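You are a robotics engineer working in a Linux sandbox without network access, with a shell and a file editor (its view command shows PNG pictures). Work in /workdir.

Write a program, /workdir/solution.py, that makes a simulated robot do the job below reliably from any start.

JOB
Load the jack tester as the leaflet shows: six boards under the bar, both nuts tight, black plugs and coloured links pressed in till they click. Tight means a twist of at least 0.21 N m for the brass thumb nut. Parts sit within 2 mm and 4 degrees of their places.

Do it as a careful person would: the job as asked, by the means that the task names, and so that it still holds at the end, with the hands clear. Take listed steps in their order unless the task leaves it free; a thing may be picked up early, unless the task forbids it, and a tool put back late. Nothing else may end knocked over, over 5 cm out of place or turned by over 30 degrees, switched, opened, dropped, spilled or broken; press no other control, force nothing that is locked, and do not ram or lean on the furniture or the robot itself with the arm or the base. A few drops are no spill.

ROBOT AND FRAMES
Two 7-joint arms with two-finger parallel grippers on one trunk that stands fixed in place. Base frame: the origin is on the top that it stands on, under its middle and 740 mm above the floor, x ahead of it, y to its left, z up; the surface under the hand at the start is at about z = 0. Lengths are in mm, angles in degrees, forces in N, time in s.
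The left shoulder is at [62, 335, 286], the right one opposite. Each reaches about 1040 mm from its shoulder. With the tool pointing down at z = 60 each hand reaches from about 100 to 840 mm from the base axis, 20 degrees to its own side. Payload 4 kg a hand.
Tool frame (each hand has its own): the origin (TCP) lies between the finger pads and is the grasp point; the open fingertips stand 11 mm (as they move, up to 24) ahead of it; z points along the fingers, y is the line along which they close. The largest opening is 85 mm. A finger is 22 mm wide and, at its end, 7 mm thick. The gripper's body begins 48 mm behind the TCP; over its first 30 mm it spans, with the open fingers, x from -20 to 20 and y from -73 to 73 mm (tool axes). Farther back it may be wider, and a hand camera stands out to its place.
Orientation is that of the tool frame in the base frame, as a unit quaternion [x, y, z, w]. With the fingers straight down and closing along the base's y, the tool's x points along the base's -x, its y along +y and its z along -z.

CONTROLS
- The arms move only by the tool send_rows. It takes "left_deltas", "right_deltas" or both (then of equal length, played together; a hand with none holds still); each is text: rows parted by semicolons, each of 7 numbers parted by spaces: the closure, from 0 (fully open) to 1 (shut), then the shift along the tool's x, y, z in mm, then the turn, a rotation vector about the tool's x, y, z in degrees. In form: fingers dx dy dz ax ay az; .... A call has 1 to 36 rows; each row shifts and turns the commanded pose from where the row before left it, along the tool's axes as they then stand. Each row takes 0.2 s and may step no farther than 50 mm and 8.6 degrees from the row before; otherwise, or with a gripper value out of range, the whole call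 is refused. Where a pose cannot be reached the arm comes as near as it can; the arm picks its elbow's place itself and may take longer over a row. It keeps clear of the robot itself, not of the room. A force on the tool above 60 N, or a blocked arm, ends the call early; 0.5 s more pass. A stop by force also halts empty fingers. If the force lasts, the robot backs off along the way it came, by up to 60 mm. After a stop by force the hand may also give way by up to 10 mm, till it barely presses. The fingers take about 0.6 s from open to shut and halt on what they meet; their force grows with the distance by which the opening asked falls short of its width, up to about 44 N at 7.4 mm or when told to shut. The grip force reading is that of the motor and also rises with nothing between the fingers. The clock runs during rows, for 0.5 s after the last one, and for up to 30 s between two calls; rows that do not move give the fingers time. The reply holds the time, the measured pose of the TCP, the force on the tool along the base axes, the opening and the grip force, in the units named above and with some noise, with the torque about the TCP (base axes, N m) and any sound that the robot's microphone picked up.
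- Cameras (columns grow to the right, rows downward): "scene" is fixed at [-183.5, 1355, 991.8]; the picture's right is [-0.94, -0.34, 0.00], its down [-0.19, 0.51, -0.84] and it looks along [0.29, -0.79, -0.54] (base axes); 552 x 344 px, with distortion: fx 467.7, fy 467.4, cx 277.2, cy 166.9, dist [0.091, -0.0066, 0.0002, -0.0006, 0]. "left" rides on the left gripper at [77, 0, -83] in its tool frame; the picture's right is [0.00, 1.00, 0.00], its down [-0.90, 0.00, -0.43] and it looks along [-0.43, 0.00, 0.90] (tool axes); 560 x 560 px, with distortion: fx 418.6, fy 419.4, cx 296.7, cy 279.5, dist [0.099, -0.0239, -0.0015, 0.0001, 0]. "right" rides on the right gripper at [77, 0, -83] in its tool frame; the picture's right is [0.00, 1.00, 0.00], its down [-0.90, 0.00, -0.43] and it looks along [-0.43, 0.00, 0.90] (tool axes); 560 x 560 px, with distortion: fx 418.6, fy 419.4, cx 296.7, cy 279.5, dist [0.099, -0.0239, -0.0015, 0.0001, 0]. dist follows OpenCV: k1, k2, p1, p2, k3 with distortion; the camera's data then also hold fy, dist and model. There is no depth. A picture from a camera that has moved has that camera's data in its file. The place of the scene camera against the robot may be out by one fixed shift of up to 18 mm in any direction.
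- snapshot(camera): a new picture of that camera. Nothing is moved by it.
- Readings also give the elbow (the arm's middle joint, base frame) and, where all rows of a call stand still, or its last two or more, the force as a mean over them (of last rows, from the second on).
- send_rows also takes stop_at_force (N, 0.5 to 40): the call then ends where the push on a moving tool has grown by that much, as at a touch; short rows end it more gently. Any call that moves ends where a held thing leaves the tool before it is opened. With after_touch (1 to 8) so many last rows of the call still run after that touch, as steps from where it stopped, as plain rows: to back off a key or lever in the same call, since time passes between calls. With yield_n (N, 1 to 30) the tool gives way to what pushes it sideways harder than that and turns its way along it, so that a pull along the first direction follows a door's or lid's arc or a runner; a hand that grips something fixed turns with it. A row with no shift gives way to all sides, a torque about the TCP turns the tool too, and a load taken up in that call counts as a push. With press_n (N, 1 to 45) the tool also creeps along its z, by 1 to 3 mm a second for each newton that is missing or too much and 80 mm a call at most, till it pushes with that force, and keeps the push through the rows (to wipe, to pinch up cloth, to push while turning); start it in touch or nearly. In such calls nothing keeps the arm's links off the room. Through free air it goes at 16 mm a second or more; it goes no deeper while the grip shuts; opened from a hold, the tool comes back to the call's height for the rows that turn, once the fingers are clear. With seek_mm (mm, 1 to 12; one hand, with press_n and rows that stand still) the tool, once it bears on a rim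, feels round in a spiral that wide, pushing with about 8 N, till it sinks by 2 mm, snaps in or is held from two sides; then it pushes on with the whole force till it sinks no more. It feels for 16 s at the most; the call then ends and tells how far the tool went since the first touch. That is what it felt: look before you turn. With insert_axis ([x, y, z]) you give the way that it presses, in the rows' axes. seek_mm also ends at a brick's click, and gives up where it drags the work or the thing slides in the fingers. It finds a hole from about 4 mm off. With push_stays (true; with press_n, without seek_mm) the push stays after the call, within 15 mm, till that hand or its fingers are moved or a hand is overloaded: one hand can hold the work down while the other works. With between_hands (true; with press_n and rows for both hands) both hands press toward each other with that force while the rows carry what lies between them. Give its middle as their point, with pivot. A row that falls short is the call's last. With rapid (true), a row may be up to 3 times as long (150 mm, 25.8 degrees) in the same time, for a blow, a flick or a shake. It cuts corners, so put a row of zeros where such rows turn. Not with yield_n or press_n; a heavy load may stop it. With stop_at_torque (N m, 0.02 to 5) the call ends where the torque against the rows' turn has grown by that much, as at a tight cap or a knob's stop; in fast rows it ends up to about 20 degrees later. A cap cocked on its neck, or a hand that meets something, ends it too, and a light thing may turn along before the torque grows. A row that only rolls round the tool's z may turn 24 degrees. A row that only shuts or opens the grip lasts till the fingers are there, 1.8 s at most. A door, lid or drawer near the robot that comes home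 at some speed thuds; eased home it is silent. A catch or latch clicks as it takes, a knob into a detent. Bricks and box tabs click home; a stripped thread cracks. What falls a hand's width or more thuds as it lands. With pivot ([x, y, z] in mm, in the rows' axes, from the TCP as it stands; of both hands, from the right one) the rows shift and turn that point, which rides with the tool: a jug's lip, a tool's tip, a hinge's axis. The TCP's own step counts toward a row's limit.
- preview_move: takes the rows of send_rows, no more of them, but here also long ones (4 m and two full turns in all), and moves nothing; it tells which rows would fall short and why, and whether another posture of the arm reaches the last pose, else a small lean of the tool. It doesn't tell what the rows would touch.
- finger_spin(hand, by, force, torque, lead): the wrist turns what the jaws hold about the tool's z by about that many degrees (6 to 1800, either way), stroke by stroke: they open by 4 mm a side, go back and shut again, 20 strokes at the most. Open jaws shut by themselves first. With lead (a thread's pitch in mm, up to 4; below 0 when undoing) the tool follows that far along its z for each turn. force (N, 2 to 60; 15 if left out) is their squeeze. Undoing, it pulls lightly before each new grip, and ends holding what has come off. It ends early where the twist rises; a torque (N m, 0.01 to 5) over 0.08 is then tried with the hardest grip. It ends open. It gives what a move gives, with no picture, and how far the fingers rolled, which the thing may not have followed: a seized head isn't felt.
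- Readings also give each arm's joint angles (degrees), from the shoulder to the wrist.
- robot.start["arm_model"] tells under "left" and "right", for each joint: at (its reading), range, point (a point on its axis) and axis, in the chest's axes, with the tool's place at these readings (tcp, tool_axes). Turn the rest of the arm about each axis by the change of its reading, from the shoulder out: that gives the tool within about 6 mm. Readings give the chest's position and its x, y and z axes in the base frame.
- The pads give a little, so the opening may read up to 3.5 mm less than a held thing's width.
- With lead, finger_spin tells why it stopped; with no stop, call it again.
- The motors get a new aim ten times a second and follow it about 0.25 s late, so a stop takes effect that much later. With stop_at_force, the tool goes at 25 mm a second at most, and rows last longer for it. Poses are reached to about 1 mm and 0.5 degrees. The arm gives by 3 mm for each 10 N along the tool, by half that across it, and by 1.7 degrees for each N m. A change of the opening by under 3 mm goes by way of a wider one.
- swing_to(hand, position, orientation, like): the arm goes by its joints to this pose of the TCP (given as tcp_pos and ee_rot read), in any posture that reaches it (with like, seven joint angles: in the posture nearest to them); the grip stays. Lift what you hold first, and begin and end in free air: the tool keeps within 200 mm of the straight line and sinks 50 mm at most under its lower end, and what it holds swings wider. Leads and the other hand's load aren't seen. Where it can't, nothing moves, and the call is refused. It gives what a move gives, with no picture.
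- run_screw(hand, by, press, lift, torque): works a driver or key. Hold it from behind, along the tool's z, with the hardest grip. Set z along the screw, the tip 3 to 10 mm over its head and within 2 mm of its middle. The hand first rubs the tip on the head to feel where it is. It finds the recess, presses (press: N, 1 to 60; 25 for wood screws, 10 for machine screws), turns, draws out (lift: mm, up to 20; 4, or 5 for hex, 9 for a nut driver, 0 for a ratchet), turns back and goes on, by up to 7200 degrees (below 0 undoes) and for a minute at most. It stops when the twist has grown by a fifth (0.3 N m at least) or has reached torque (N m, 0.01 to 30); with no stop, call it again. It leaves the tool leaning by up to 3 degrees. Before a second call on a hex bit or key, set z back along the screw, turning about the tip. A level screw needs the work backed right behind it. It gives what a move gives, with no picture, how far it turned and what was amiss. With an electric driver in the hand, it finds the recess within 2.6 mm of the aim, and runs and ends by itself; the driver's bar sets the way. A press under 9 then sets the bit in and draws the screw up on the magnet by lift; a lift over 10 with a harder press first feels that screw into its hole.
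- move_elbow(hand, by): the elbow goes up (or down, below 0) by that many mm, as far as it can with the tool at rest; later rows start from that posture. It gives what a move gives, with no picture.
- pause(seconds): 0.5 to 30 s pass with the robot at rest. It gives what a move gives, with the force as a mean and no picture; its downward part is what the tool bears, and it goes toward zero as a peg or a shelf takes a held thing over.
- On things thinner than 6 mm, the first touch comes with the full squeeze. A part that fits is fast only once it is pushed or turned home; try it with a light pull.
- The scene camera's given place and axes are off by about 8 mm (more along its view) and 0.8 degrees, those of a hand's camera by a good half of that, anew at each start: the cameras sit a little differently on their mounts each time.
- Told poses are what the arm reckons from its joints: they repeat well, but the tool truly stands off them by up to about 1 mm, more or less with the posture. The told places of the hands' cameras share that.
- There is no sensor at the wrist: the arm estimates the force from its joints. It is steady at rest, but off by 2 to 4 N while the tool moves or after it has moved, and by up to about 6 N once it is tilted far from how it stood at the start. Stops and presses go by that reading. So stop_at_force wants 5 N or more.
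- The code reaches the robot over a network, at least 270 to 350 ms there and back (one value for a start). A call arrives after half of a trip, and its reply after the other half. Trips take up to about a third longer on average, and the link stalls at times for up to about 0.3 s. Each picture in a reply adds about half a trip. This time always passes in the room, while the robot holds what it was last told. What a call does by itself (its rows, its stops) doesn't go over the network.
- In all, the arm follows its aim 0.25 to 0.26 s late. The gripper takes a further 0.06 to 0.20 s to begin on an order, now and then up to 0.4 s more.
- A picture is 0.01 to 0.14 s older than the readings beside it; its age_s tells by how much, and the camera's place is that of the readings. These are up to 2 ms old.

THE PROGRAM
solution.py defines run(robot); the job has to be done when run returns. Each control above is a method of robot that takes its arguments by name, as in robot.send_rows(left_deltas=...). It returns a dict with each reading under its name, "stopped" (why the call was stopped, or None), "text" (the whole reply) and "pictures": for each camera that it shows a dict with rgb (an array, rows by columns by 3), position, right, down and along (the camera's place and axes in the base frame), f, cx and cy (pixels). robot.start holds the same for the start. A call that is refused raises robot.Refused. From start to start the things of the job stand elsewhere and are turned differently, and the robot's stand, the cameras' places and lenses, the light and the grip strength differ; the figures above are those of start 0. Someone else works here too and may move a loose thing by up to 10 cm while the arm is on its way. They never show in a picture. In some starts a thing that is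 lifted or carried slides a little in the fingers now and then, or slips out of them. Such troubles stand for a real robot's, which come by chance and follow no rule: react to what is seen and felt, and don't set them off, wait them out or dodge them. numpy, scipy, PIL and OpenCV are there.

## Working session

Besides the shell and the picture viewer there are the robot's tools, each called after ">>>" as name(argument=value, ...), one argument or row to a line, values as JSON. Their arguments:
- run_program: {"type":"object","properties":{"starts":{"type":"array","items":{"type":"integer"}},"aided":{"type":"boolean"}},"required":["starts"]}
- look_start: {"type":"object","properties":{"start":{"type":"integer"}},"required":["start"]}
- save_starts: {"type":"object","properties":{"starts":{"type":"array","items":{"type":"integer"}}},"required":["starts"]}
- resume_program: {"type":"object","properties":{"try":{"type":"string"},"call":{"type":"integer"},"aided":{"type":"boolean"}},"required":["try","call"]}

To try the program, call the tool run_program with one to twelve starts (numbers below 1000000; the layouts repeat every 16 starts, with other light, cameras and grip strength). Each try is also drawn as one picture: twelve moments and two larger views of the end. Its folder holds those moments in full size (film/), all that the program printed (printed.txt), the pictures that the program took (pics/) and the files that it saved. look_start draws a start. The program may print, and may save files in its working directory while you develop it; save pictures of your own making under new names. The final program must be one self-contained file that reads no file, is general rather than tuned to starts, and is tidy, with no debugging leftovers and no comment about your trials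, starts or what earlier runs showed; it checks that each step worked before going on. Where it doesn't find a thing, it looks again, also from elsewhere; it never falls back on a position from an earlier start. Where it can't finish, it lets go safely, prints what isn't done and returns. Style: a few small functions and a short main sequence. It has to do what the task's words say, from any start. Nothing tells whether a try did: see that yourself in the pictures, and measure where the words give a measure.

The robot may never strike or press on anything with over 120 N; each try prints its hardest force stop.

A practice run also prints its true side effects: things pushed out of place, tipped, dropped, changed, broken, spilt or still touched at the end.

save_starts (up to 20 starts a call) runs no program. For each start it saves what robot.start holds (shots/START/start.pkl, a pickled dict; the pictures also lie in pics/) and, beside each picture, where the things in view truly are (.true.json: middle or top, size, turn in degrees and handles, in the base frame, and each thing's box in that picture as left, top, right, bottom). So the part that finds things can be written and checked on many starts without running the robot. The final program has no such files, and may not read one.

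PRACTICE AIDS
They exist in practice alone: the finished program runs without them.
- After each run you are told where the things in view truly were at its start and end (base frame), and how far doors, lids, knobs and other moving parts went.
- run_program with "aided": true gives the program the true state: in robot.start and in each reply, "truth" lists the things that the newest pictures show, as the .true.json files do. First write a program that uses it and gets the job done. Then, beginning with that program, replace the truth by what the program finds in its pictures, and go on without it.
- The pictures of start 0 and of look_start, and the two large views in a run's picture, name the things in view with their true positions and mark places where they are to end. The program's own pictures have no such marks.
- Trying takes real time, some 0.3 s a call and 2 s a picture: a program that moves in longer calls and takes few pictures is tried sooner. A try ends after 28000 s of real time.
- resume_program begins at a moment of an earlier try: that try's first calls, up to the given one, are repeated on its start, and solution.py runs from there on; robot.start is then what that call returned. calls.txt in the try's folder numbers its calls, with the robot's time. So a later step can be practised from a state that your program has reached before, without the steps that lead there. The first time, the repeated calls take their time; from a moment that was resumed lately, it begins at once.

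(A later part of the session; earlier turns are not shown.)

```bash
cd /workdir/dev; ls; ls src; wc -l src/*; cat sb.sh nt.sh; ls ../runs | tail -30
```

```text
__pycache__
ba0.py
base.py
both.sh
build.sh
cal.pkl
cal2.pkl
cl.sh
core.py
crop.py
data.py
ed.py
endtruth.py
harness.py
hooks.py
kin.py
limit
lint.py
meas.py
mo.py
mont.py
nt.sh
picks.py
pr.sh
sb.sh
src
t_a.py
t_anch.py
t_b.py
t_ba.py
t_ba2.py
t_box.py
t_cal.py
t_cal2.py
t_cal3.py
t_close.py
t_cmd.py
t_col.py
t_dim.py
t_fing.py
t_flat.py
t_ghost.py
t_hard.py
t_ih.py
t_leaf.py
t_load.py
t_load2.py
t_low.py
t_mast.py
t_mc.py
t_mc2.py
t_ml.py
t_plan.py
t_r2.py
t_rev.py
t_room.py
t_route.py
t_seat.py
t_shove.py
t_show.py
t_spot.py
t_stop.py
t_stud.py
t_take.py
t_vis.py
t_why.py
t_wire.py
tr.sh
two.sh
x_cal.py
x_drop.py
x_e.py
x_exp.py
x_log.py
x_nut.py
x_phys.py
x_survey.py
10_geometry.py
20_models.py
30_arm.py
40_view.py
45_fit.py
50_parts.py
60_cell.py
65_look.py
70_plan.py
80_handle.py
90_job.py
   193 src/10_geometry.py
    86 src/20_models.py
   286 src/30_arm.py
    98 src/40_view.py
   121 src/45_fit.py
   374 src/50_parts.py
   152 src/60_cell.py
   148 src/65_look.py
   259 src/70_plan.py
   217 src/80_handle.py
   122 src/90_job.py
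  2056 total
#!/bin/bash
# sb.sh BATCH: setbacks
for d in $(ls -v ../runs | grep ^$1); do echo "${d#*start}: $(./nt.sh $d 0 9999 'PRINT' | sed 's/PRINT Trying again: //; s/the //g; s/fingers did not get/miss/; s/there is no room to grip/noroom/; s/slipped out of fingers/SLIP/; s/is where one was expected/gone/; s/PRINT The tester is//' | awk '{k=$2" "$3" "$4; if(k!=p) printf " | %s",$0; else printf "+"; p=k}' | cut -c1-420)"; done
#!/bin/bash
# nt.sh run from to [pattern]: notes only
awk -v a=$2 -v b=$3 '$1 ~ /^[0-9]+$/ {n=$1; next} n>=a && n<=b && !/(review|comes_free) -> *$/ && !/fill ===/ && !/is_seated -> True/ && !/audit/ {$1=""; print n $0}' /workdir/runs/$1/trace.txt | grep -E "${4:-.}" | tr -s ' ' | cut -c1-${5:-150}
030_start171
030_start172
030_start174
031_start172
032_start172
033_start158
033_start162
033_start168
033_start169
033_start172
033_start174
033_start175
033_start176
033_start177
033_start188
033_start189
033_start190
034_start175
035_start178
035_start179
035_start180
035_start181
035_start182
035_start183
035_start184
035_start185
035_start186
035_start187
035_start204
035_start205
```

```bash
cd /workdir/dev; cat src/50_parts.py
```

```text
# ---------------------------------------------------------------- the loose parts

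@dataclass(eq=False)
class Kind:
    """What is known beforehand about one sort of part. Directions and points are in the part's own frame."""
    name: str
    count: int
    shape: list
    colour: str  # its main colour, with the middle and the radius of that patch
    middle: tuple
    radius: float
    rests: list  # the directions that are up when it lies on a flat surface
    leans: np.ndarray  # other directions that may be up
    lays: list  # how it may be laid down: the direction that is up, how far off that it may be let go, and a cost
    round: bool = False
    pins: float = 0.0  # how deep it stands in the tray when upright

    @cached_property
    def solids(self):
        return [solid for solid in self.shape if (solid.high - solid.low).min() > 1]

    @cached_property
    def points(self):
        """Points all over its surface."""
        points = []
        for solid in self.solids:
            middle = solid.points.mean(0)
            cage = np.vstack([lattice(*zip(solid.low, solid.high), 7), (*middle[:2], solid.low[2])])
            points += [cage + (middle - cage) * np.array([first_hits(p, middle[None], [solid])[0] for p in cage])]
        return np.vstack(points)

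    @cached_property
    def body(self):
        """Those of its points that are not on the pins."""
        return self.points[self.points[:, 2] > self.points[:, 2].min() + self.pins - 0.1]

    @cached_property
    def sketches(self):
        """Its outline from each of the SIGHTS, cut down to the same number of points, and a weight for its length."""
        outlines = [outline(self.shape, 400 * sight, 2.0) for sight in SIGHTS]
        lengths = np.array([len(points) for points, _, _ in outlines])
        return [np.array([arrays[n][np.linspace(0, len(arrays[n]) - 1, 44).astype(int)] for arrays in outlines], kind)
                for n, kind in enumerate((np.float32, np.float32, int))] + [(lengths / lengths.max()) ** 0.2]

    @cached_property
    def attitudes(self):
        """The ways in which it may lie, each with its patch over the origin and its lowest point on z = 0."""
        poses = upright(np.vstack([self.rests, self.leans])) @ frame(-np.array(self.middle))
        poses[:, 2, 3] -= carry(poses, self.points)[..., 2].min(1)
        return combined(ROLLS, poses)


def leaning(angles, ways=1):
    return combined(turned(Z, np.arange(ways) * 360 / ways), turned(Y, np.array(angles)))[:, :3, 2]


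SIGHTS = directions(160)
TOPPLED = [(0, 0.56, -0.83), (0, -0.88, -0.46), (0.86, 0, -0.5), (-0.86, 0, -0.5)]  # a board on its jack and one edge
BOARD = Kind("board", 6, board_shape(), "white", (0, -5, 1.6), 16, [Z], np.vstack([leaning([20], 6), TOPPLED]), [(Z, 35, 0)])
BAR = Kind("bar", 1, bar_shape(), "hole", (0, 0, 4), 6, [Z], np.array([(0, y, 1) for y in (-1.2, -0.4, 0.4, 1.2)]),
           [(Z, 0, 0), (-Z, 0, 0)] + [(np.array(up), 0, 3) for up in product([0], (0.8, -0.8), (0.6, -0.6))])
NUT = Kind("nut", 2, nut_shape(), "brass", (0, 0, 0), 13, [Z, X, -Z], leaning([15, 30, 45, 60, 75, 120, 150]),
           [(Z, 30, 0), (X, 5, 6)], True)
PLUG = Kind("plug", 6, plug_shape(), "black", (0, 0, 9), 8, [Z, X], leaning([15, 30, 45, 60, 75, 105, 125]),
            [(X, 30, 0)], True, 13.5)
LINKS = [Kind(f"{colour} link", 1, link_shape(colour), colour, (0, 0, 7.4), 12, [Z, Y, -Z, X],
              np.array([up for up in directions(50) if up[1] > 0]),
              [(Y, 30, 0), (-Y, 30, 0), (X, 15, 0), (-X, 15, 0), (Z, 0, 0)], False, 15) for colour in SOCKET_YS]
KINDS = [BAR, BOARD, *LINKS, NUT, PLUG]
NUT_SIDES = np.array([np.eye(4), frame(5 * Z, 180 * X)])  # its head looks the same either way up


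@dataclass(eq=False)
class Part:
    kind: Kind
    pose: np.ndarray
    score: float = 0.0  # the share of its outline that the pictures bear out
    evidence: float = 0.0  # the same in mm, less what they contradict
    views: list = field(default_factory=list)  # the pictures that show it where it is now
    seated: bool = False

    @property
    def middle(self):
        return carry(self.pose, np.array([self.kind.middle]))[0]

    def solids(self):
        return placed(self.kind.solids, self.pose)

    def overlaps(self, other):
        core = carry(self.pose, 0.7 * self.kind.points + 0.3 * np.array(self.kind.middle))
        return clearance(carry(inv(other.pose), core), other.kind.solids, enough=0) < -1


@dataclass(eq=False)
class Seat:
    """Where a part belongs: its equally good poses there, and how high above them it is lined up."""
    kind: Kind
    poses: np.ndarray
    height: float
    lean: float  # how far from upright the hand may be as it puts the part in
    part: Part = None

    def misfit(self, pose):
        """How far a pose is off the seat: sideways, in height and in angle."""
        shift = pose[:3, 3] - self.poses[0, :3, 3]
        axes = [2] if self.kind.round else [0, 2]
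        angles = np.max([angle_between(self.poses[:, :3, n], pose[:3, n]) for n in axes], 0)
        return np.array([norm(shift[:2]), abs(shift[2]), angles.min()])


def leaflet_steps(tester):
    """The seats, step by step in the leaflet's order."""
    def at(x, y, z, yaw, *turns):
        return combined(tester @ frame((x, y, z), yaw * Z), *turns)

    return [[Seat(BOARD, at(JACK_X - 8, y, DECK, -90), 9, 32) for y in JACK_YS],
            [Seat(BAR, at(JACK_X, 0, DECK + 14, 90, HALF_TURN, turned(X, np.array([0, 180]))), 23, 32)],
            [Seat(NUT, at(JACK_X, y, DECK + 25.5, 0, ROLLS), 14, 6) for y in STUD_YS],
            [Seat(PLUG, at(JACK_X, y, DECK + 26.5, 0, ROLLS), 17, MOST_LEAN) for y in JACK_YS],
            [Seat(link, at(SOCKET_X, SOCKET_YS[link.colour], DECK + 6.5, 90, HALF_TURN), 19, MOST_LEAN) for link in LINKS]]


def judged(kind, pose, views, cover):
    """A part in this pose, with what the pictures say to it."""
    borne, length, visible = np.array([agreement(kind.shape, pose, view, cover) for view in views]).T
    return Part(kind, pose, borne.sum() / max(length.sum(), 1) * ramp(visible.sum(), 0.1, 0.7),
                borne.sum() - 0.45 * length.sum(), [view for view, share in zip(views, visible) if share > 0.3])


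def rough_scores(kind, poses, view, margin):
    """How well a part in each of many poses would explain the picture."""
    sights = (unit(np.einsum("nij,ni->nj", poses[:, :3, :3], view.eye - poses[:, :3, 3])) @ SIGHTS.T).argmax(1)
    points, normals, colours, weights = kind.sketches
    inner, outer = (view.sample(view.project((points + step * normals)[sights], poses)) for step in (-margin, margin))
    colours = colours[sights]
    contrast = np.einsum("npc,npc->np", inner - outer, CHANNELS[colours]) / (inner[..., 1] + outer[..., 1] + 30)
    return np.mean(view.likeness(inner, colours) * (0.15 + ramp(contrast, 0.02, 0.2)), 1) * weights[sights]


def climb(kind, poses, views, freedom):
    """Poses improved by small random steps, the best first, and their scores. Freedom scales shifts and turns."""
    random, swing = np.random.default_rng(0), min(1, 25 / np.ptp(kind.points[:, 0]))
    for shift, turn, margin in ((1.2, 7, 1.8), (0.6, 4, 1.2)):
        steps = random.normal(size=(30 * len(poses), 6)) * freedom
        poses = moved(np.repeat(poses, 30, 0), shift * steps[:, :3], turn * swing * steps[:, 3:])
        scores = np.mean([rough_scores(kind, poses, view, margin) for view in views], 0).reshape(-1, 30)
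        poses, scores = poses[scores.argmax(1) + 30 * np.arange(len(scores))], scores.max(1)
    return poses[np.argsort(-scores)], -np.sort(-scores)


def search(kind, poses, views):
    """The few best poses near first guesses that were made for the first view, the likeliest of them first."""
    def likeliest(poses, count):
        return poses[np.argsort(-sum(rough_scores(kind, poses, view, 2.5) for view in views))[:count]]

    free, origins = poses[:120], poses[:120, :3, 3]
    if len(views) > 1:
        free = np.concatenate([moved(free, views[0].slid(origins, origins[:, 2] + up) - origins) for up in range(-8, 29, 4)])
    free, scores = climb(kind, likeliest(free, 20), views, np.ones(6))
    best = []
    for pose in free[scores > max(0.33, 0.85 * scores[0])]:
        if all(norm(pose[:3, 3] - other[:3, 3]) > 5 or angle_between(pose[:3, 2], other[:3, 2]) > 15 for other in best):
            best.append(pose)
    flats = [climb(kind, likeliest(poses[poses[:, 2, :3] @ up > 0.999][:100], 6), views, np.array([1.5, 1.5, 0, 0, 0, 1]))
             for up in kind.rests if best]
    return best[:2] + [flat[0] for flat, flat_scores in flats if flat_scores[0] > max(0.33, 0.6 * scores[0])]


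def plan_view(view, middle, extent, step):
    """A level square grid of points round a middle, and their colours in the picture."""
    ticks = np.arange(-extent, extent, step)
    grid = np.stack(np.meshgrid(middle[0] + ticks, middle[1] + ticks, middle[2]), -1)[:, :, 0]
    return grid, view.sample(view.project(grid.astype(np.float32)))


def patches(kind, view, middle, extent):
    """Points level with the middle that lie in line with blobs of a kind's main colour, the clearest first."""
    grid, samples = plan_view(view, middle, extent + 3 * kind.radius, kind.radius / 4)
    colour = COLOURS.index(kind.colour)
    contrast = cv2.morphologyEx(samples @ CHANNELS[colour], cv2.MORPH_TOPHAT, np.ones((13, 13))) / (samples[..., 1] + 15)
    like = view.likeness(samples, colour) * (0.3 + 0.7 * ramp(contrast, 0.08, 0.3))
    blobs = cv2.GaussianBlur(like, (0, 0), 2.2) - cv2.GaussianBlur(like, (0, 0), 5.5)
    peaks = (blobs > 0.15) & (blobs == cv2.dilate(blobs, np.ones((9, 9))))
    points = grid[peaks][np.argsort(-blobs[peaks])]
    return points[np.abs(points - middle).max(1) < extent]


def long_edges(view, middle, extent):
    """The ends of the long straight edges in a picture, as points level with the middle."""
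    grid, samples = plan_view(view, middle, extent, 1.5)
    lines = cv2.createLineSegmentDetector().detect(np.uint8(samples[..., 0].clip(0, 255)))[0]
    ends = grid[0, 0] + 1.5 * np.reshape([] if lines is None else lines, (-1, 2, 2)) @ np.eye(2, 3)
    return ends[np.abs(norm(ends[:, 1] - ends[:, 0], axis=1) - 240) < 110]


def guesses(kind, view, foot, sunk):
    """Poses of a part whose patch is in line with a point of the surface that it lies on."""
    poses = combined(frame(foot + lattice((-1, 1), (-1, 1), (0, 0), 1) * kind.radius * 0.28), kind.attitudes)
    poses[poses[:, 2, 2] > 0.999, 2, 3] -= sunk
    heights = carry(poses, np.array([kind.middle]))[:, 0, 2]
    return moved(poses, (view.slid(foot, heights) - foot) * (1, 1, 0))


def bar_guesses(holes, edges):
    """Poses of the bar that put two of its holes on two of these points, or one of its corners on an edge's end."""
    def along(a, b):
        return frame(a, np.degrees(np.arctan2(*(b - a)[1::-1])) * Z)

    poses = []
    for a, b in combinations(holes, 2):
        pitches = round(norm(b - a) / 40)
        if 1 <= pitches <= 3 and abs(norm(b - a) / pitches - 40) < 4:
            poses += [along((a + b) / 2, b) @ frame((20 * pitches - x, 0, -8)) for x in JACK_YS[:-pitches]]
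    for a, b in edges:
        poses += list(combined([along(a, b), along(b, a)], frame(lattice((156, 156), (-15, 15), (-8, -8), 3))))
    return combined(poses, BAR.attitudes[:len(BAR.leans) + 1])


def explains(parts, view, point):
    """Whether one of these parts that is well borne out lies in line with this point."""
    sure = [part for part in parts if part.seated or (part.score > 0.7 and len(part.views) > 1)]
    near = point + lattice((-4, 4), (-4, 4), (0, 0), 8)
    return bool(sure) and hidden(view.eye, 2 * near - view.eye, [solid for part in sure for solid in part.solids()]).any()


class Scene:
    """What is known of the bench, and how it is found in pictures."""

    def __init__(self, robot_body):
        self.robot_body = self.standing = robot_body
        self.fixtures = []
        self.leaflets = [easel(420, (-1500, 1500)), box((690, 900), (-1500, 1500), (0, 1500))]
        self.tester = None
        self.parts, self.steps = [], []

    def set_tester(self, tester):
        self.tester, self.fixtures, self.steps = tester, placed(fixture_shapes(), tester), leaflet_steps(tester)
        self.standing = self.robot_body + placed(neighbour_shapes(), tester)
        self.leaflets = [easel(160, (-1000, 350)).at(tester)]

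    def loose(self, kind=None):
        return [part for part in self.parts if not part.seated and kind in (part.kind, None)]

    def seats_under(self, part, within):
        """The empty seats that a part is lined up with: sideways, in height and in angle."""
        return [seat for seats in self.steps for seat in seats
                if seat.kind is part.kind and not seat.part and (seat.misfit(part.pose) < within).all()]

    def supports(self, without=None):
        seated = [solid for part in self.parts if part.seated and part is not without for solid in part.solids()]
        return [BENCH] + self.fixtures + seated

    def cover(self, without=None):
        return self.supports(without) + self.standing + self.leaflets

    def obstacles(self, without=None):
        loose = [solid for part in self.parts if not part.seated and part is not without for solid in part.solids()]
        return self.cover(without) + loose

    def is_over(self, fixture, point):
        return fixture.distance(carry(inv(self.tester), point[None])[0] * (1, 1, 0) + Z) < 0

    def way_out(self, part):
        """The way to the nearest hole for a plug that stands jammed in the tray beside the holes, else zero."""
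        ways = TRAY_HOLES - carry(inv(self.tester) @ part.pose, np.array([(0, 0, -20)]))
        x, y, z = ways[norm(ways, axis=1).argmin()]
        jammed = part.kind is PLUG and part.pose[2, 2] > 0.97 and abs(x) > 2.5 and abs(y) < 4 and abs(z) < 5
        return jammed * np.sign(x) * self.tester[:3, 0]

    def fit_leaflets(self, views):
        sheet = box((0, 297), (-210, 210), (-0.5, 0), "paper").at(turned(Y, -62))
        points, normals = rim(sheet, np.array([-300, 0, 500]), 30)
        self.leaflets = []
        for y, spare in ((0, easel(170, (-300, 320))), (-650, easel(205, (-950, -385)))):
            poses = self.tester @ frame(lattice((150, 270), (y - 160, y + 160), (0, 0), 7))
            scores = sum((view.likeness(view.sample(view.project(points - side * 7 * normals, poses)), COLOURS.index("paper"))
                          * side).sum(1) for view in views for side in (1, -1))
            pose = fit([sheet], poses[scores.argmax()], views, self.standing, (30, 30, 0.01, 0.01, 0.01, 5), reach=8)
            self.leaflets.append(easel(0, (-212, 212)).at(pose) if scores.max() > 5 else spare.at(self.tester))

    def feet(self, view, points):
        """Where the lines of sight through these points meet a surface on which a part could lie."""
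        if not len(points):
            return points
        feet = view.eye + (points - view.eye) * np.minimum(first_hits(view.eye, points, self.supports()).min(1), 9)[:, None]
        x, y, _ = carry(inv(self.tester), feet).T
        return feet[view.shows(feet, self.standing + self.leaflets) & (x > -345) & (x < 425) & (y > -690) & (y < 615)]

    def flattened(self, part, within=12, depth=3):
        """The pose in which a part would lie flat on the surface under it, if that is about how it lies."""
        ups = np.vstack([part.kind.rests, np.negative(part.kind.rests)]) @ part.pose[:3, :3].T
        if part.kind.round and abs(part.pose[2, 2]) < 0.5:
            ups = (Z - part.pose[2, 2] * part.pose[:3, 2])[None]
        up = ups[ups[:, 2].argmax()]
        pose = frame(part.middle) @ upright(up) @ frame(-part.middle) @ part.pose
        drops = np.arange(-3, depth, 0.1)
        poses = moved(pose, np.outer(-drops, Z))
        points = part.kind.body if pose[2, 2] > 0.99 and self.is_over(TRAY, part.middle) else part.kind.points
        touching = clearance(carry(poses, points), self.supports(), enough=1) < 0.05
        return poses[touching.argmax()] if angle_between(up, Z) < within and touching.argmax() else None

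    def refined(self, kind, poses, views, reach=2.0):
        """The part that explains the pictures best, starting from these poses."""
        cover, slack = self.cover(), (20, 20, 10 if len(views) > 1 else 1, 15, 15, 30)
        parts = [judged(kind, fit(kind.shape, pose, views, cover, slack, reach=reach), views, cover)
                 for pose in (combined(poses, NUT_SIDES) if kind is NUT else poses)]
        for part in parts:
            part.evidence += 10 * clearance(carry(part.pose, kind.body) + 2 * Z, [BENCH] + self.fixtures[:2], enough=0)
        best = max(parts, key=lambda part: part.evidence, default=None)
        if not best or best.score < 0.45:
            return None
        pose = self.flattened(best)
        if pose is None:
            return best
        flat = judged(kind, fit(kind.shape, pose, views, cover, (9, 9, 0.01, 0.01, 0.01, 30), reach=1.5), views, cover)
        if flat.score > best.score - 0.04:
            return flat
        sunk = carry(pose - best.pose, kind.points)[:, 2]
        return replace(best, pose=pose) if sunk.mean() > 0.5 and np.abs(sunk).max() < 3.5 else best

    def admit(self, part):
        """Add a part to those known, unless a better one is in its place. Of too many of a kind the least sure goes."""
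        if part and part.score > 0.52 and clearance(part.middle[None], self.leaflets) > 0:
            others = self.loose() if self.seats_under(part, (6, 20, 20)) else self.parts
            rivals = [other for other in others if other.overlaps(part) or part.overlaps(other)]
            if all(not other.seated and other.evidence < part.evidence for other in rivals):
                self.parts = [other for other in self.parts if other not in rivals] + [part]
            if sum(other.kind is part.kind for other in self.parts) > part.kind.count:
                self.parts.remove(min(self.loose(part.kind), key=lambda other: other.evidence))

    def loose_kinds(self):
        return [kind for kind in KINDS if sum(part.seated and part.kind is kind for part in self.parts) < kind.count]

    def find_parts(self, views, middle=None, extent=380, kinds=None):
        """Look for parts not yet known in pictures taken at about the same time; for given kinds, on the seated parts too."""
        for kind, view in product(kinds or self.loose_kinds(), views):
            centre = view.on_level((280, 250), 12)[0] if middle is None else view.slid(middle, 12)
            if kind is BAR:
                for level in (12, DECK + 22):
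                    self.find_bar(view, views, view.slid(centre, level), extent)
                continue
            for foot in self.feet(view, patches(kind, view, centre, extent)):
                if not explains(self.loose() if kinds else self.parts, view, foot):
                    poses = guesses(kind, view, foot, kind.pins * self.is_over(TRAY, foot))
                    self.admit(self.examine(kind, poses, view, views))

    def find_bar(self, view, views, centre, extent):
        holes, edges = patches(BAR, view, centre, extent + 100), long_edges(view, centre, extent + 150)
        screens = self.standing + self.leaflets + self.fixtures[:1]
        poses = bar_guesses(holes[view.shows(holes, screens)][:50], edges[view.shows(edges.mean(1), screens)])
        self.admit(len(poses) and self.examine(BAR, poses, view, views))

    def examine(self, kind, poses, view, views):
        """The part that these guesses from one picture lead to, if any."""
        cover = self.cover()
        scores = rough_scores(kind, poses, view, 2.5)
        if scores.max() < 0.4:
            return None
        poses = poses[np.argsort(-scores)]
        body = carry(poses[0], kind.points[::5]) + 3 * Z
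        worth = {other: other.shows(body, cover).mean() for other in views if other is not view}
        others = sorted((other for other in worth if worth[other] > 0.4), key=lambda other: -worth[other] * other.merit(body[0]))
        views = [view] + others[:2]
        return self.refined(kind, search(kind, poses, views), views)

    def review(self, views, middle, extent, kinds=None):
        """Bring the list of parts round a place up to date."""
        for part in self.loose():
            if part in self.parts and clearance(middle[None], part.solids(), enough=extent) < extent:
                now = judged(part.kind, part.pose, views, self.obstacles(part))
                if len(now.views) > 1:
                    self.parts.remove(part)
                    self.admit(self.refined(part.kind, [part.pose], views, 3))
        self.find_parts(views, middle, extent, kinds)
```

```bash
cd /workdir/dev; cat src/60_cell.py src/65_look.py
```

```text
# ---------------------------------------------------------------- moving about the bench

def raised(chain, joints, height):
    """The posture with the hand lifted by about that much."""
    lifted = chain.like(joints, moved(chain.forward(joints)[0], height * Z))
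    if np.isfinite(chain.strain(lifted)) and np.abs(lifted - joints).max() < 60:
        return lifted
    return joints - np.eye(7)[1] * chain.signs[1] * height / 6


def waypoints(arm, start, goal, scattered):
    """Postures that a route may lead through: the two ends, some above and behind them, recent and random ones."""
    chain, stops = arm.chain, [start, goal] + arm.trail[-10:] * bool(scattered)
    for end in (start, goal):
        back = chain.like(end, chain.forward(end)[0] @ frame(-70 * Z))
        lifted = [raised(chain, end, height) for height in (45, 100, 170, 260)]
        tucked = np.r_[end[0], np.array([-18, 0, 105, 0, 93]) * chain.signs[1:6], end[6]]
        stops += lifted + [back, tucked, np.where(np.isin(np.arange(7), (1, 3)), arm.parked, lifted[1])]
    random = np.random.default_rng(scattered)
    between = start + (goal - start) * random.choice((0, 0.5, 1), (scattered, 1))
    spread = random.normal((0, -20, 0, -10, 0, 0, 0), (35, 20, 25, 25, 25, 30, 30), (scattered, 7))
    stops = np.vstack([stops, between + spread * random.uniform(0.2, 1.3, (scattered, 1))])
    return stops[np.r_[True, True, np.isfinite(chain.strain(stops[2:]))]]


def route(arm, goal, solids):
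    """The postures of a short way to the goal that keeps clear of the solids, low if there is a load; or None."""
    ends = np.array([arm.joints, goal])
    at_ends = arm.room(ends, arm.gap, solids)

    def is_free(a, b):
        path = np.linspace(a, b, int(np.abs(b - a).max() / 2.5) + 2)
        wanted = np.minimum(20, (at_ends - 1.5 + 0.6 * np.abs(path[:, None] - ends).max(-1)).min(1))
        return all((arm.room(path[n::4], arm.gap, solids) > wanted[n::4]).all() for n in range(min(4, len(path))))

    for scattered in (0, 60) if at_ends[1] > 0 else ():
        stops = waypoints(arm, *ends, scattered)
        stops = np.vstack([ends, stops[2:][arm.room(stops[2:], arm.gap, solids) > 20]])
        fall = np.maximum(0, arm.chain.forward(stops)[0][:, 2, 3] - 130) * bool(arm.load)
        lengths = np.abs((stops[:, None] - stops) * (1.5, 1.5, 1, 1, 1, 1, 0.7)).max(-1) + 25 + 0.4 * (fall[:, None] + fall)
        checked = set()
        while len(checked) < 300:
            total, onward = dijkstra(lengths, indices=1, return_predecessors=True)
            if np.isinf(total[0]):
                break
            way = [0]
            while way[-1] != 1:
                a, b = way[-1], onward[way[-1]]
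                fresh = (a, b) not in checked
                checked.add((a, b))
                if fresh and not is_free(stops[a], stops[b]):
                    lengths[a, b] = lengths[b, a] = np.inf
                    break
                way.append(b)
            else:
                return stops[way[1:]]
    return None


class Cell(Scene):
    """The robot and what is known of the bench."""

    def __init__(self, robot):
        readings = dict(robot.start)
        self.robot = robot
        self.arms = [Arm(robot, side, readings) for side in ("left", "right")]
        self.tried_grips, self.shoved, self.looks = [], [], []
        super().__init__(MAST + BEHIND + [solid for arm in self.arms for solid in arm.column])

    def other(self, arm):
        return self.arms[arm is self.arms[0]]

    def tries(self, part):
        return sum(norm(tool[:3, 3] - part.middle) < 40 for _, tool in self.tried_grips)

    def shoves_at(self, part):
        return sum(norm(place - part.middle) < 25 for place in self.shoved)

    def travel(self, arm, goal, make_way=True):
        """Take the arm through free air to a posture; the other arm gives way if it has to and holds nothing."""
        other = self.other(arm)
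        if make_way and not other.load:
            if arm.room(np.linspace(arm.joints, goal, 12)[2:], arm.gap, other.solids(other.joints), 51).min() > 50:
                with suppress(NoWay):
                    return self.travel(arm, goal, make_way=False)
            self.park(other)
        stops = route(arm, goal, self.obstacles(arm.load and arm.load.part) + other.solids(other.joints))
        if stops is None:
            raise NoWay(f"no free way for the {arm.side} arm")
        for stop in stops:
            arm.trail.append(arm.joints)
            arm.swing(arm.joints, stop)

    def park(self, arm):
        goal = np.r_[arm.parked[:6], np.clip(arm.joints[6], -150, 150)]
        if arm.joints[5] * goal[5] < 0:
            goal[4:6] = np.copysign(155, arm.joints[4]), -goal[5]
        if np.abs(goal - arm.joints).max() > 30:
            with suppress(NoWay):
                self.travel(arm, goal, make_way=False)

    def snap(self, arm):
        picture = self.robot.snapshot(camera=arm.side)["pictures"][arm.side]
        return View(picture, arm.told, arm, arm.gap, self.other(arm).silhouette())

    def snap_both(self):
        return [self.snap(arm) for arm in self.arms]

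    def anchored(self, view):
        """A picture of the tester, with the camera's place corrected by where it shows the nest."""
        cover = [solid for part in self.parts for solid in part.solids()]
        play = np.clip(norm(view.eye - self.tester[:3, 3]) / 230, 1, 1.6) ** 2
        seen = fit(nest_shape(), self.tester, [view], cover, (0.6 * play, 0.6 * play, 0.3, 0.02, 0.02, 0.1 * play), reach=2 * play)
        view.told = inv(view.arm.correction) @ self.tester @ inv(seen) @ view.tool
        return view

    def sights(self, target, slant, apart):
        """Frames that look along lines of sight to a place, and a cost for each; those that were used lately cost more."""
        sights = combined(turned(Z, np.arange(0, 360, 30)), turned(Y, 180 - np.arange(10, 61, 10)))
        cost = np.abs(angle_between(sights[:, :3, 2], -Z) - slant) / 12
        for view in apart:
            cost += np.maximum(0, 45 - angle_between(sights[:, :3, 2], target - view.eye)) / 5
        for place, eye in self.looks[-12:]:
            cost += (norm(place - target) < 15) * ramp(angle_between(sights[:, :3, 2], place - eye), 30, 0)
        return sights, cost

    def look(self, target, distance, slant=20, arms=None, apart=(), drawback=lambda sights: 0):
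        """Picture a place from about that distance and slant, and not from where the `apart` views were."""
        sights, cost = self.sights(target, slant, apart)
        cost += drawback(sights[:, :3, 2])
        aims, cost = combined(sights, turned(Z, np.arange(0, 360, 45))), np.repeat(cost, 8)
        busy = [solid for arm in self.arms if arm.load for solid in arm.solids(arm.joints)]
        solids, options = self.obstacles(), []
        for arm, stretch in product(arms or self.arms, (1, 1.3, 1.7)):
            tools = frame(target) @ aims @ frame(-distance * stretch * Z) @ inv(arm.mount)
            joints = arm.chain.inverse(tools, SWIVELS[:6], FLIPS[:6])
            total = arm.chain.strain(joints) + np.nan_to_num(norm(joints - arm.joints, axis=-1)) / 100
            for n, k in enumerate(total.argmin(1)):
                options.append((total[n, k] + cost[n] + 5 * (stretch - 1), arm, joints[n, k], tools[n]))
        tries = 0
        for total, arm, joints, tool in sorted(options, key=lambda option: option[0])[:400]:
            if not np.isfinite(total) or tool[2, 3] < 85 or arm.room(joints[None], OPEN, busy, 60)[0] < 60:
                continue
            eye = (tool @ arm.mount)[:3, 3]
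            in_sight = first_hits(eye, target[None], self.standing + self.fixtures).min() > 0.97
            if in_sight and tries < 6 and arm.room(joints[None], OPEN, solids)[0] > 22:
                tries += 1
                with suppress(NoWay):
                    self.travel(arm, joints)
                    self.looks.append((target, eye))
                    return self.snap(arm)
        raise NoWay("no place to look from")
# ---------------------------------------------------------------- finding things

def tester_in(view):
    """The tester's frame, roughly, if the picture shows its whole nest."""
    nest, (red, _, blue) = nest_shape(), np.moveaxis(np.log(view.rgb + np.float32(6)), -1, 0)
    for level in (0.5, 0.3, 0.15):
        for contour in cv2.findContours(np.uint8(red - blue > level), cv2.RETR_LIST, cv2.CHAIN_APPROX_SIMPLE)[0]:
            if cv2.contourArea(contour) < 2000:
                continue
            middle, size, yaw = cv2.minAreaRect(view.on_level(contour, DECK + 2)[:, :2].astype(np.float32))
            if abs(max(size) - 253) < 20 and abs(min(size) - 62) < 10:
                poses = combined(frame((*middle, 0), (yaw + 90 * (size[0] > size[1])) * Z), HALF_TURN,
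                                 frame(lattice((26, 26), (-16, 16), (0, 0), 8)))
                poses = [fit(nest, pose, [view], [], (20, 20, 0.01, 0.01, 0.01, 5), reach=5) for pose in poses]
                best = max(poses, key=lambda pose: agreement(nest, pose, view, [])[0])
                borne, length, _ = agreement(nest[-6:], fit(nest, best, [view], [], (9, 9, 20, 1, 1, 2)), view, [])
                if borne > 0.25 * length:
                    return best
    return None


def find_tester(cell):
    here = np.mean([arm.tool[1, 3] for arm in cell.arms])
    for slant, y in product((20, 40), (here, 0, 250, 500, -250, -500)):
        with suppress(Setback):
            tester = tester_in(cell.look(np.array([300, y, DECK]), 480, slant))
            if tester is not None:
                return tester
    raise Setback("the tester is not in sight")


def learn_camera(cell, arm, guess):
    """Calibrate one camera. Returns where it finds the tester, and its pictures."""
    target = carry(guess, np.array([(-10, 0, 45)]))[0]
    for slant in (30, 40, 20):
        views = []
        for _ in range(3):
            views.append(cell.look(target, 240, slant, [arm], views))
        for shift in (0 * Y, -9 * Y, 9 * Y, -7 * X, 7 * X):
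            arm.mount = CAMERA
            tester = calibrate(arm, views, moved(guess, shift))
            borne, length, _ = np.sum([agreement(nest_shape(), tester, view, []) for view in views], 0)
            if borne > 0.7 * length:
                return tester, views
    raise Setback(f"the {arm.side} camera could not be calibrated")


def learn_station(cell):
    """Find the tester, calibrate both cameras on it and map what stands round it. Returns the pictures."""
    cell.set_tester(find_tester(cell))
    views, found = [], []
    for arm in cell.arms:
        tester, own = learn_camera(cell, arm, found[0] if found else cell.tester)
        views += own
        found.append(tester)
    shift, turn = offset(np.eye(4), moved(found[0], *np.divide(offset(*found), 2)))
    cell.set_tester(frame(shift * (1, 1, 0), turn * Z))
    for arm, tester in zip(cell.arms, found):
        arm.correction = cell.tester @ inv(tester)
    cell.fit_leaflets(views)
    return views


def survey(cell, views):
    """Picture the whole work area and list the parts on it."""
    for x, y in ((130, -360), (-180, -360), (-180, -120), (110, -120), (110, 130), (-180, 130), (-160, 380), (110, 380)):
        with suppress(Setback):
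            views.append(cell.look(carry(cell.tester, np.array([(x, y, 45)]))[0], 380, 20))
    cell.fit_leaflets(views)
    cell.find_parts(views[::-1])


def look_round(cell, place, distance, extent, slant=30, kinds=None):
    """Look at a place from two sides and update what is known of the parts round it. Returns the pictures."""
    views = []
    for _ in range(2):
        views.append(cell.look(place, distance, slant, apart=views))
    cell.review(views, place, extent, kinds)
    return views


def hunting_grounds(cell, kind):
    """Places all over the bench, those near a kind's holder first, with a slant for each of three rounds."""
    holder = {BOARD: (0, 260, 0), BAR: (140, 0, 0)}.get(kind, (0, -260, 0))
    places = np.array(list(product((-270, -130, 0, 130, 250), range(-540, 541, 180), [45.0])))
    return product((30, 50, 10), carry(cell.tester, places[np.argsort(norm(places - holder, axis=1))]))


def hunt(cell, kind, grounds):
    """Search on from close by till a loose part of this kind is known, and a little longer if it was often tried in vain."""
    looks = 0
    while not cell.loose(kind) or (looks < 4 and min(map(cell.tries, cell.loose(kind))) >= 3):
        slant, place = next(grounds, (None, None))
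        looks += 1
        if slant:
            with suppress(Setback):
                look_round(cell, place, 260, 140, slant, [kind])
        elif not cell.loose(kind):
            raise Setback(f"no loose {kind.name} is in sight")


def inspect(cell, part):
    """The part as a close look finds it now; if it is not where it was, it is sought round there."""
    place, (distance, extent) = part.middle, (260, 190) if part.kind is BAR else (170, 90)
    place[2] = 10 + 100 * (1 - first_hits(place * (1, 1, 0) + 100 * Z, place[None] * (1, 1, 0), cell.supports(part)).min())
    part.score, part.evidence = 0, -np.inf
    try:
        views = look_round(cell, place, distance, extent)
    finally:
        cell.parts = [other for other in cell.parts if other is not part]
    for seat in cell.seats_under(part, (20, 80, 180)):
        cell.admit(cell.refined(part.kind, moved(seat.poses[0], np.outer((0, 5, 10), Z)), views, 3))
    near = [other for other in cell.loose(part.kind) if norm(other.middle - place) < 55 and set(views) & set(other.views)]
    if not near:
        look_round(cell, place, 300, 170, 20)
        raise Setback(f"no {part.kind.name} is where one was expected")
    return min(near, key=lambda other: norm(other.middle - place))


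def watch_load(cell, arm):
    """Pictures of a held part: by its own hand's camera and, if there is room, by the other hand's from the side."""
    part, views = arm.load.part, [cell.snap(arm)]
    points = carry(part.pose, part.kind.points[::1 + len(part.kind.points) // 150])
    distance, hand = 300 if part.kind is BAR else 220, arm.silhouette()

    def drawback(sights):
        unseen = np.array([hidden(part.middle - distance * sight, points, hand).mean() for sight in sights])
        return 8 * unseen + 5 * np.maximum(0, 0.6 - np.abs(sights @ arm.tool[:3, 1]))

    with suppress(NoWay):
        views.append(cell.look(part.middle, distance, 55, [cell.other(arm)], views, drawback))
    return [cell.anchored(view) for view in views]


def measure_load(cell, arm, views):
    """Find how the part now sits between the fingers: it may have slid or swung, or not have squared up."""
    grip, kind, cover = arm.load, arm.load.part.kind, cell.cover()
    play = 0.5 + norm(offset(np.eye(4), grip.askew)[1])
    pinch = frame((tip_reach(grip.hold.width) - 6) * Z)
    slips = list(pinch @ turned(Y, np.array([0, -7, 7, -15, 15, -28, 28])) @ inv(pinch))
    slips += list(frame([4 * X, -4 * X, 8 * X, -8 * X, 4 * Z])) + [inv(grip.askew)] * bool(play > 1)
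    poses = combined(arm.tool, slips, grip.in_hand)
    slack = 0.6, 0.3, 0.6, play, 2, play + 4 * (kind is BOARD)
    found = [judged(kind, fit(kind.shape, pose, views, cover, slack, arm.tool[:3, :3], 2.5), views, cover) for pose in poses]
    best = max(found, key=lambda part: part.score + 0.16 / len(views) * (part is found[0]))
    if best.score > 0.3:
        grip.in_hand = inv(arm.tool) @ best.pose
    return best
```

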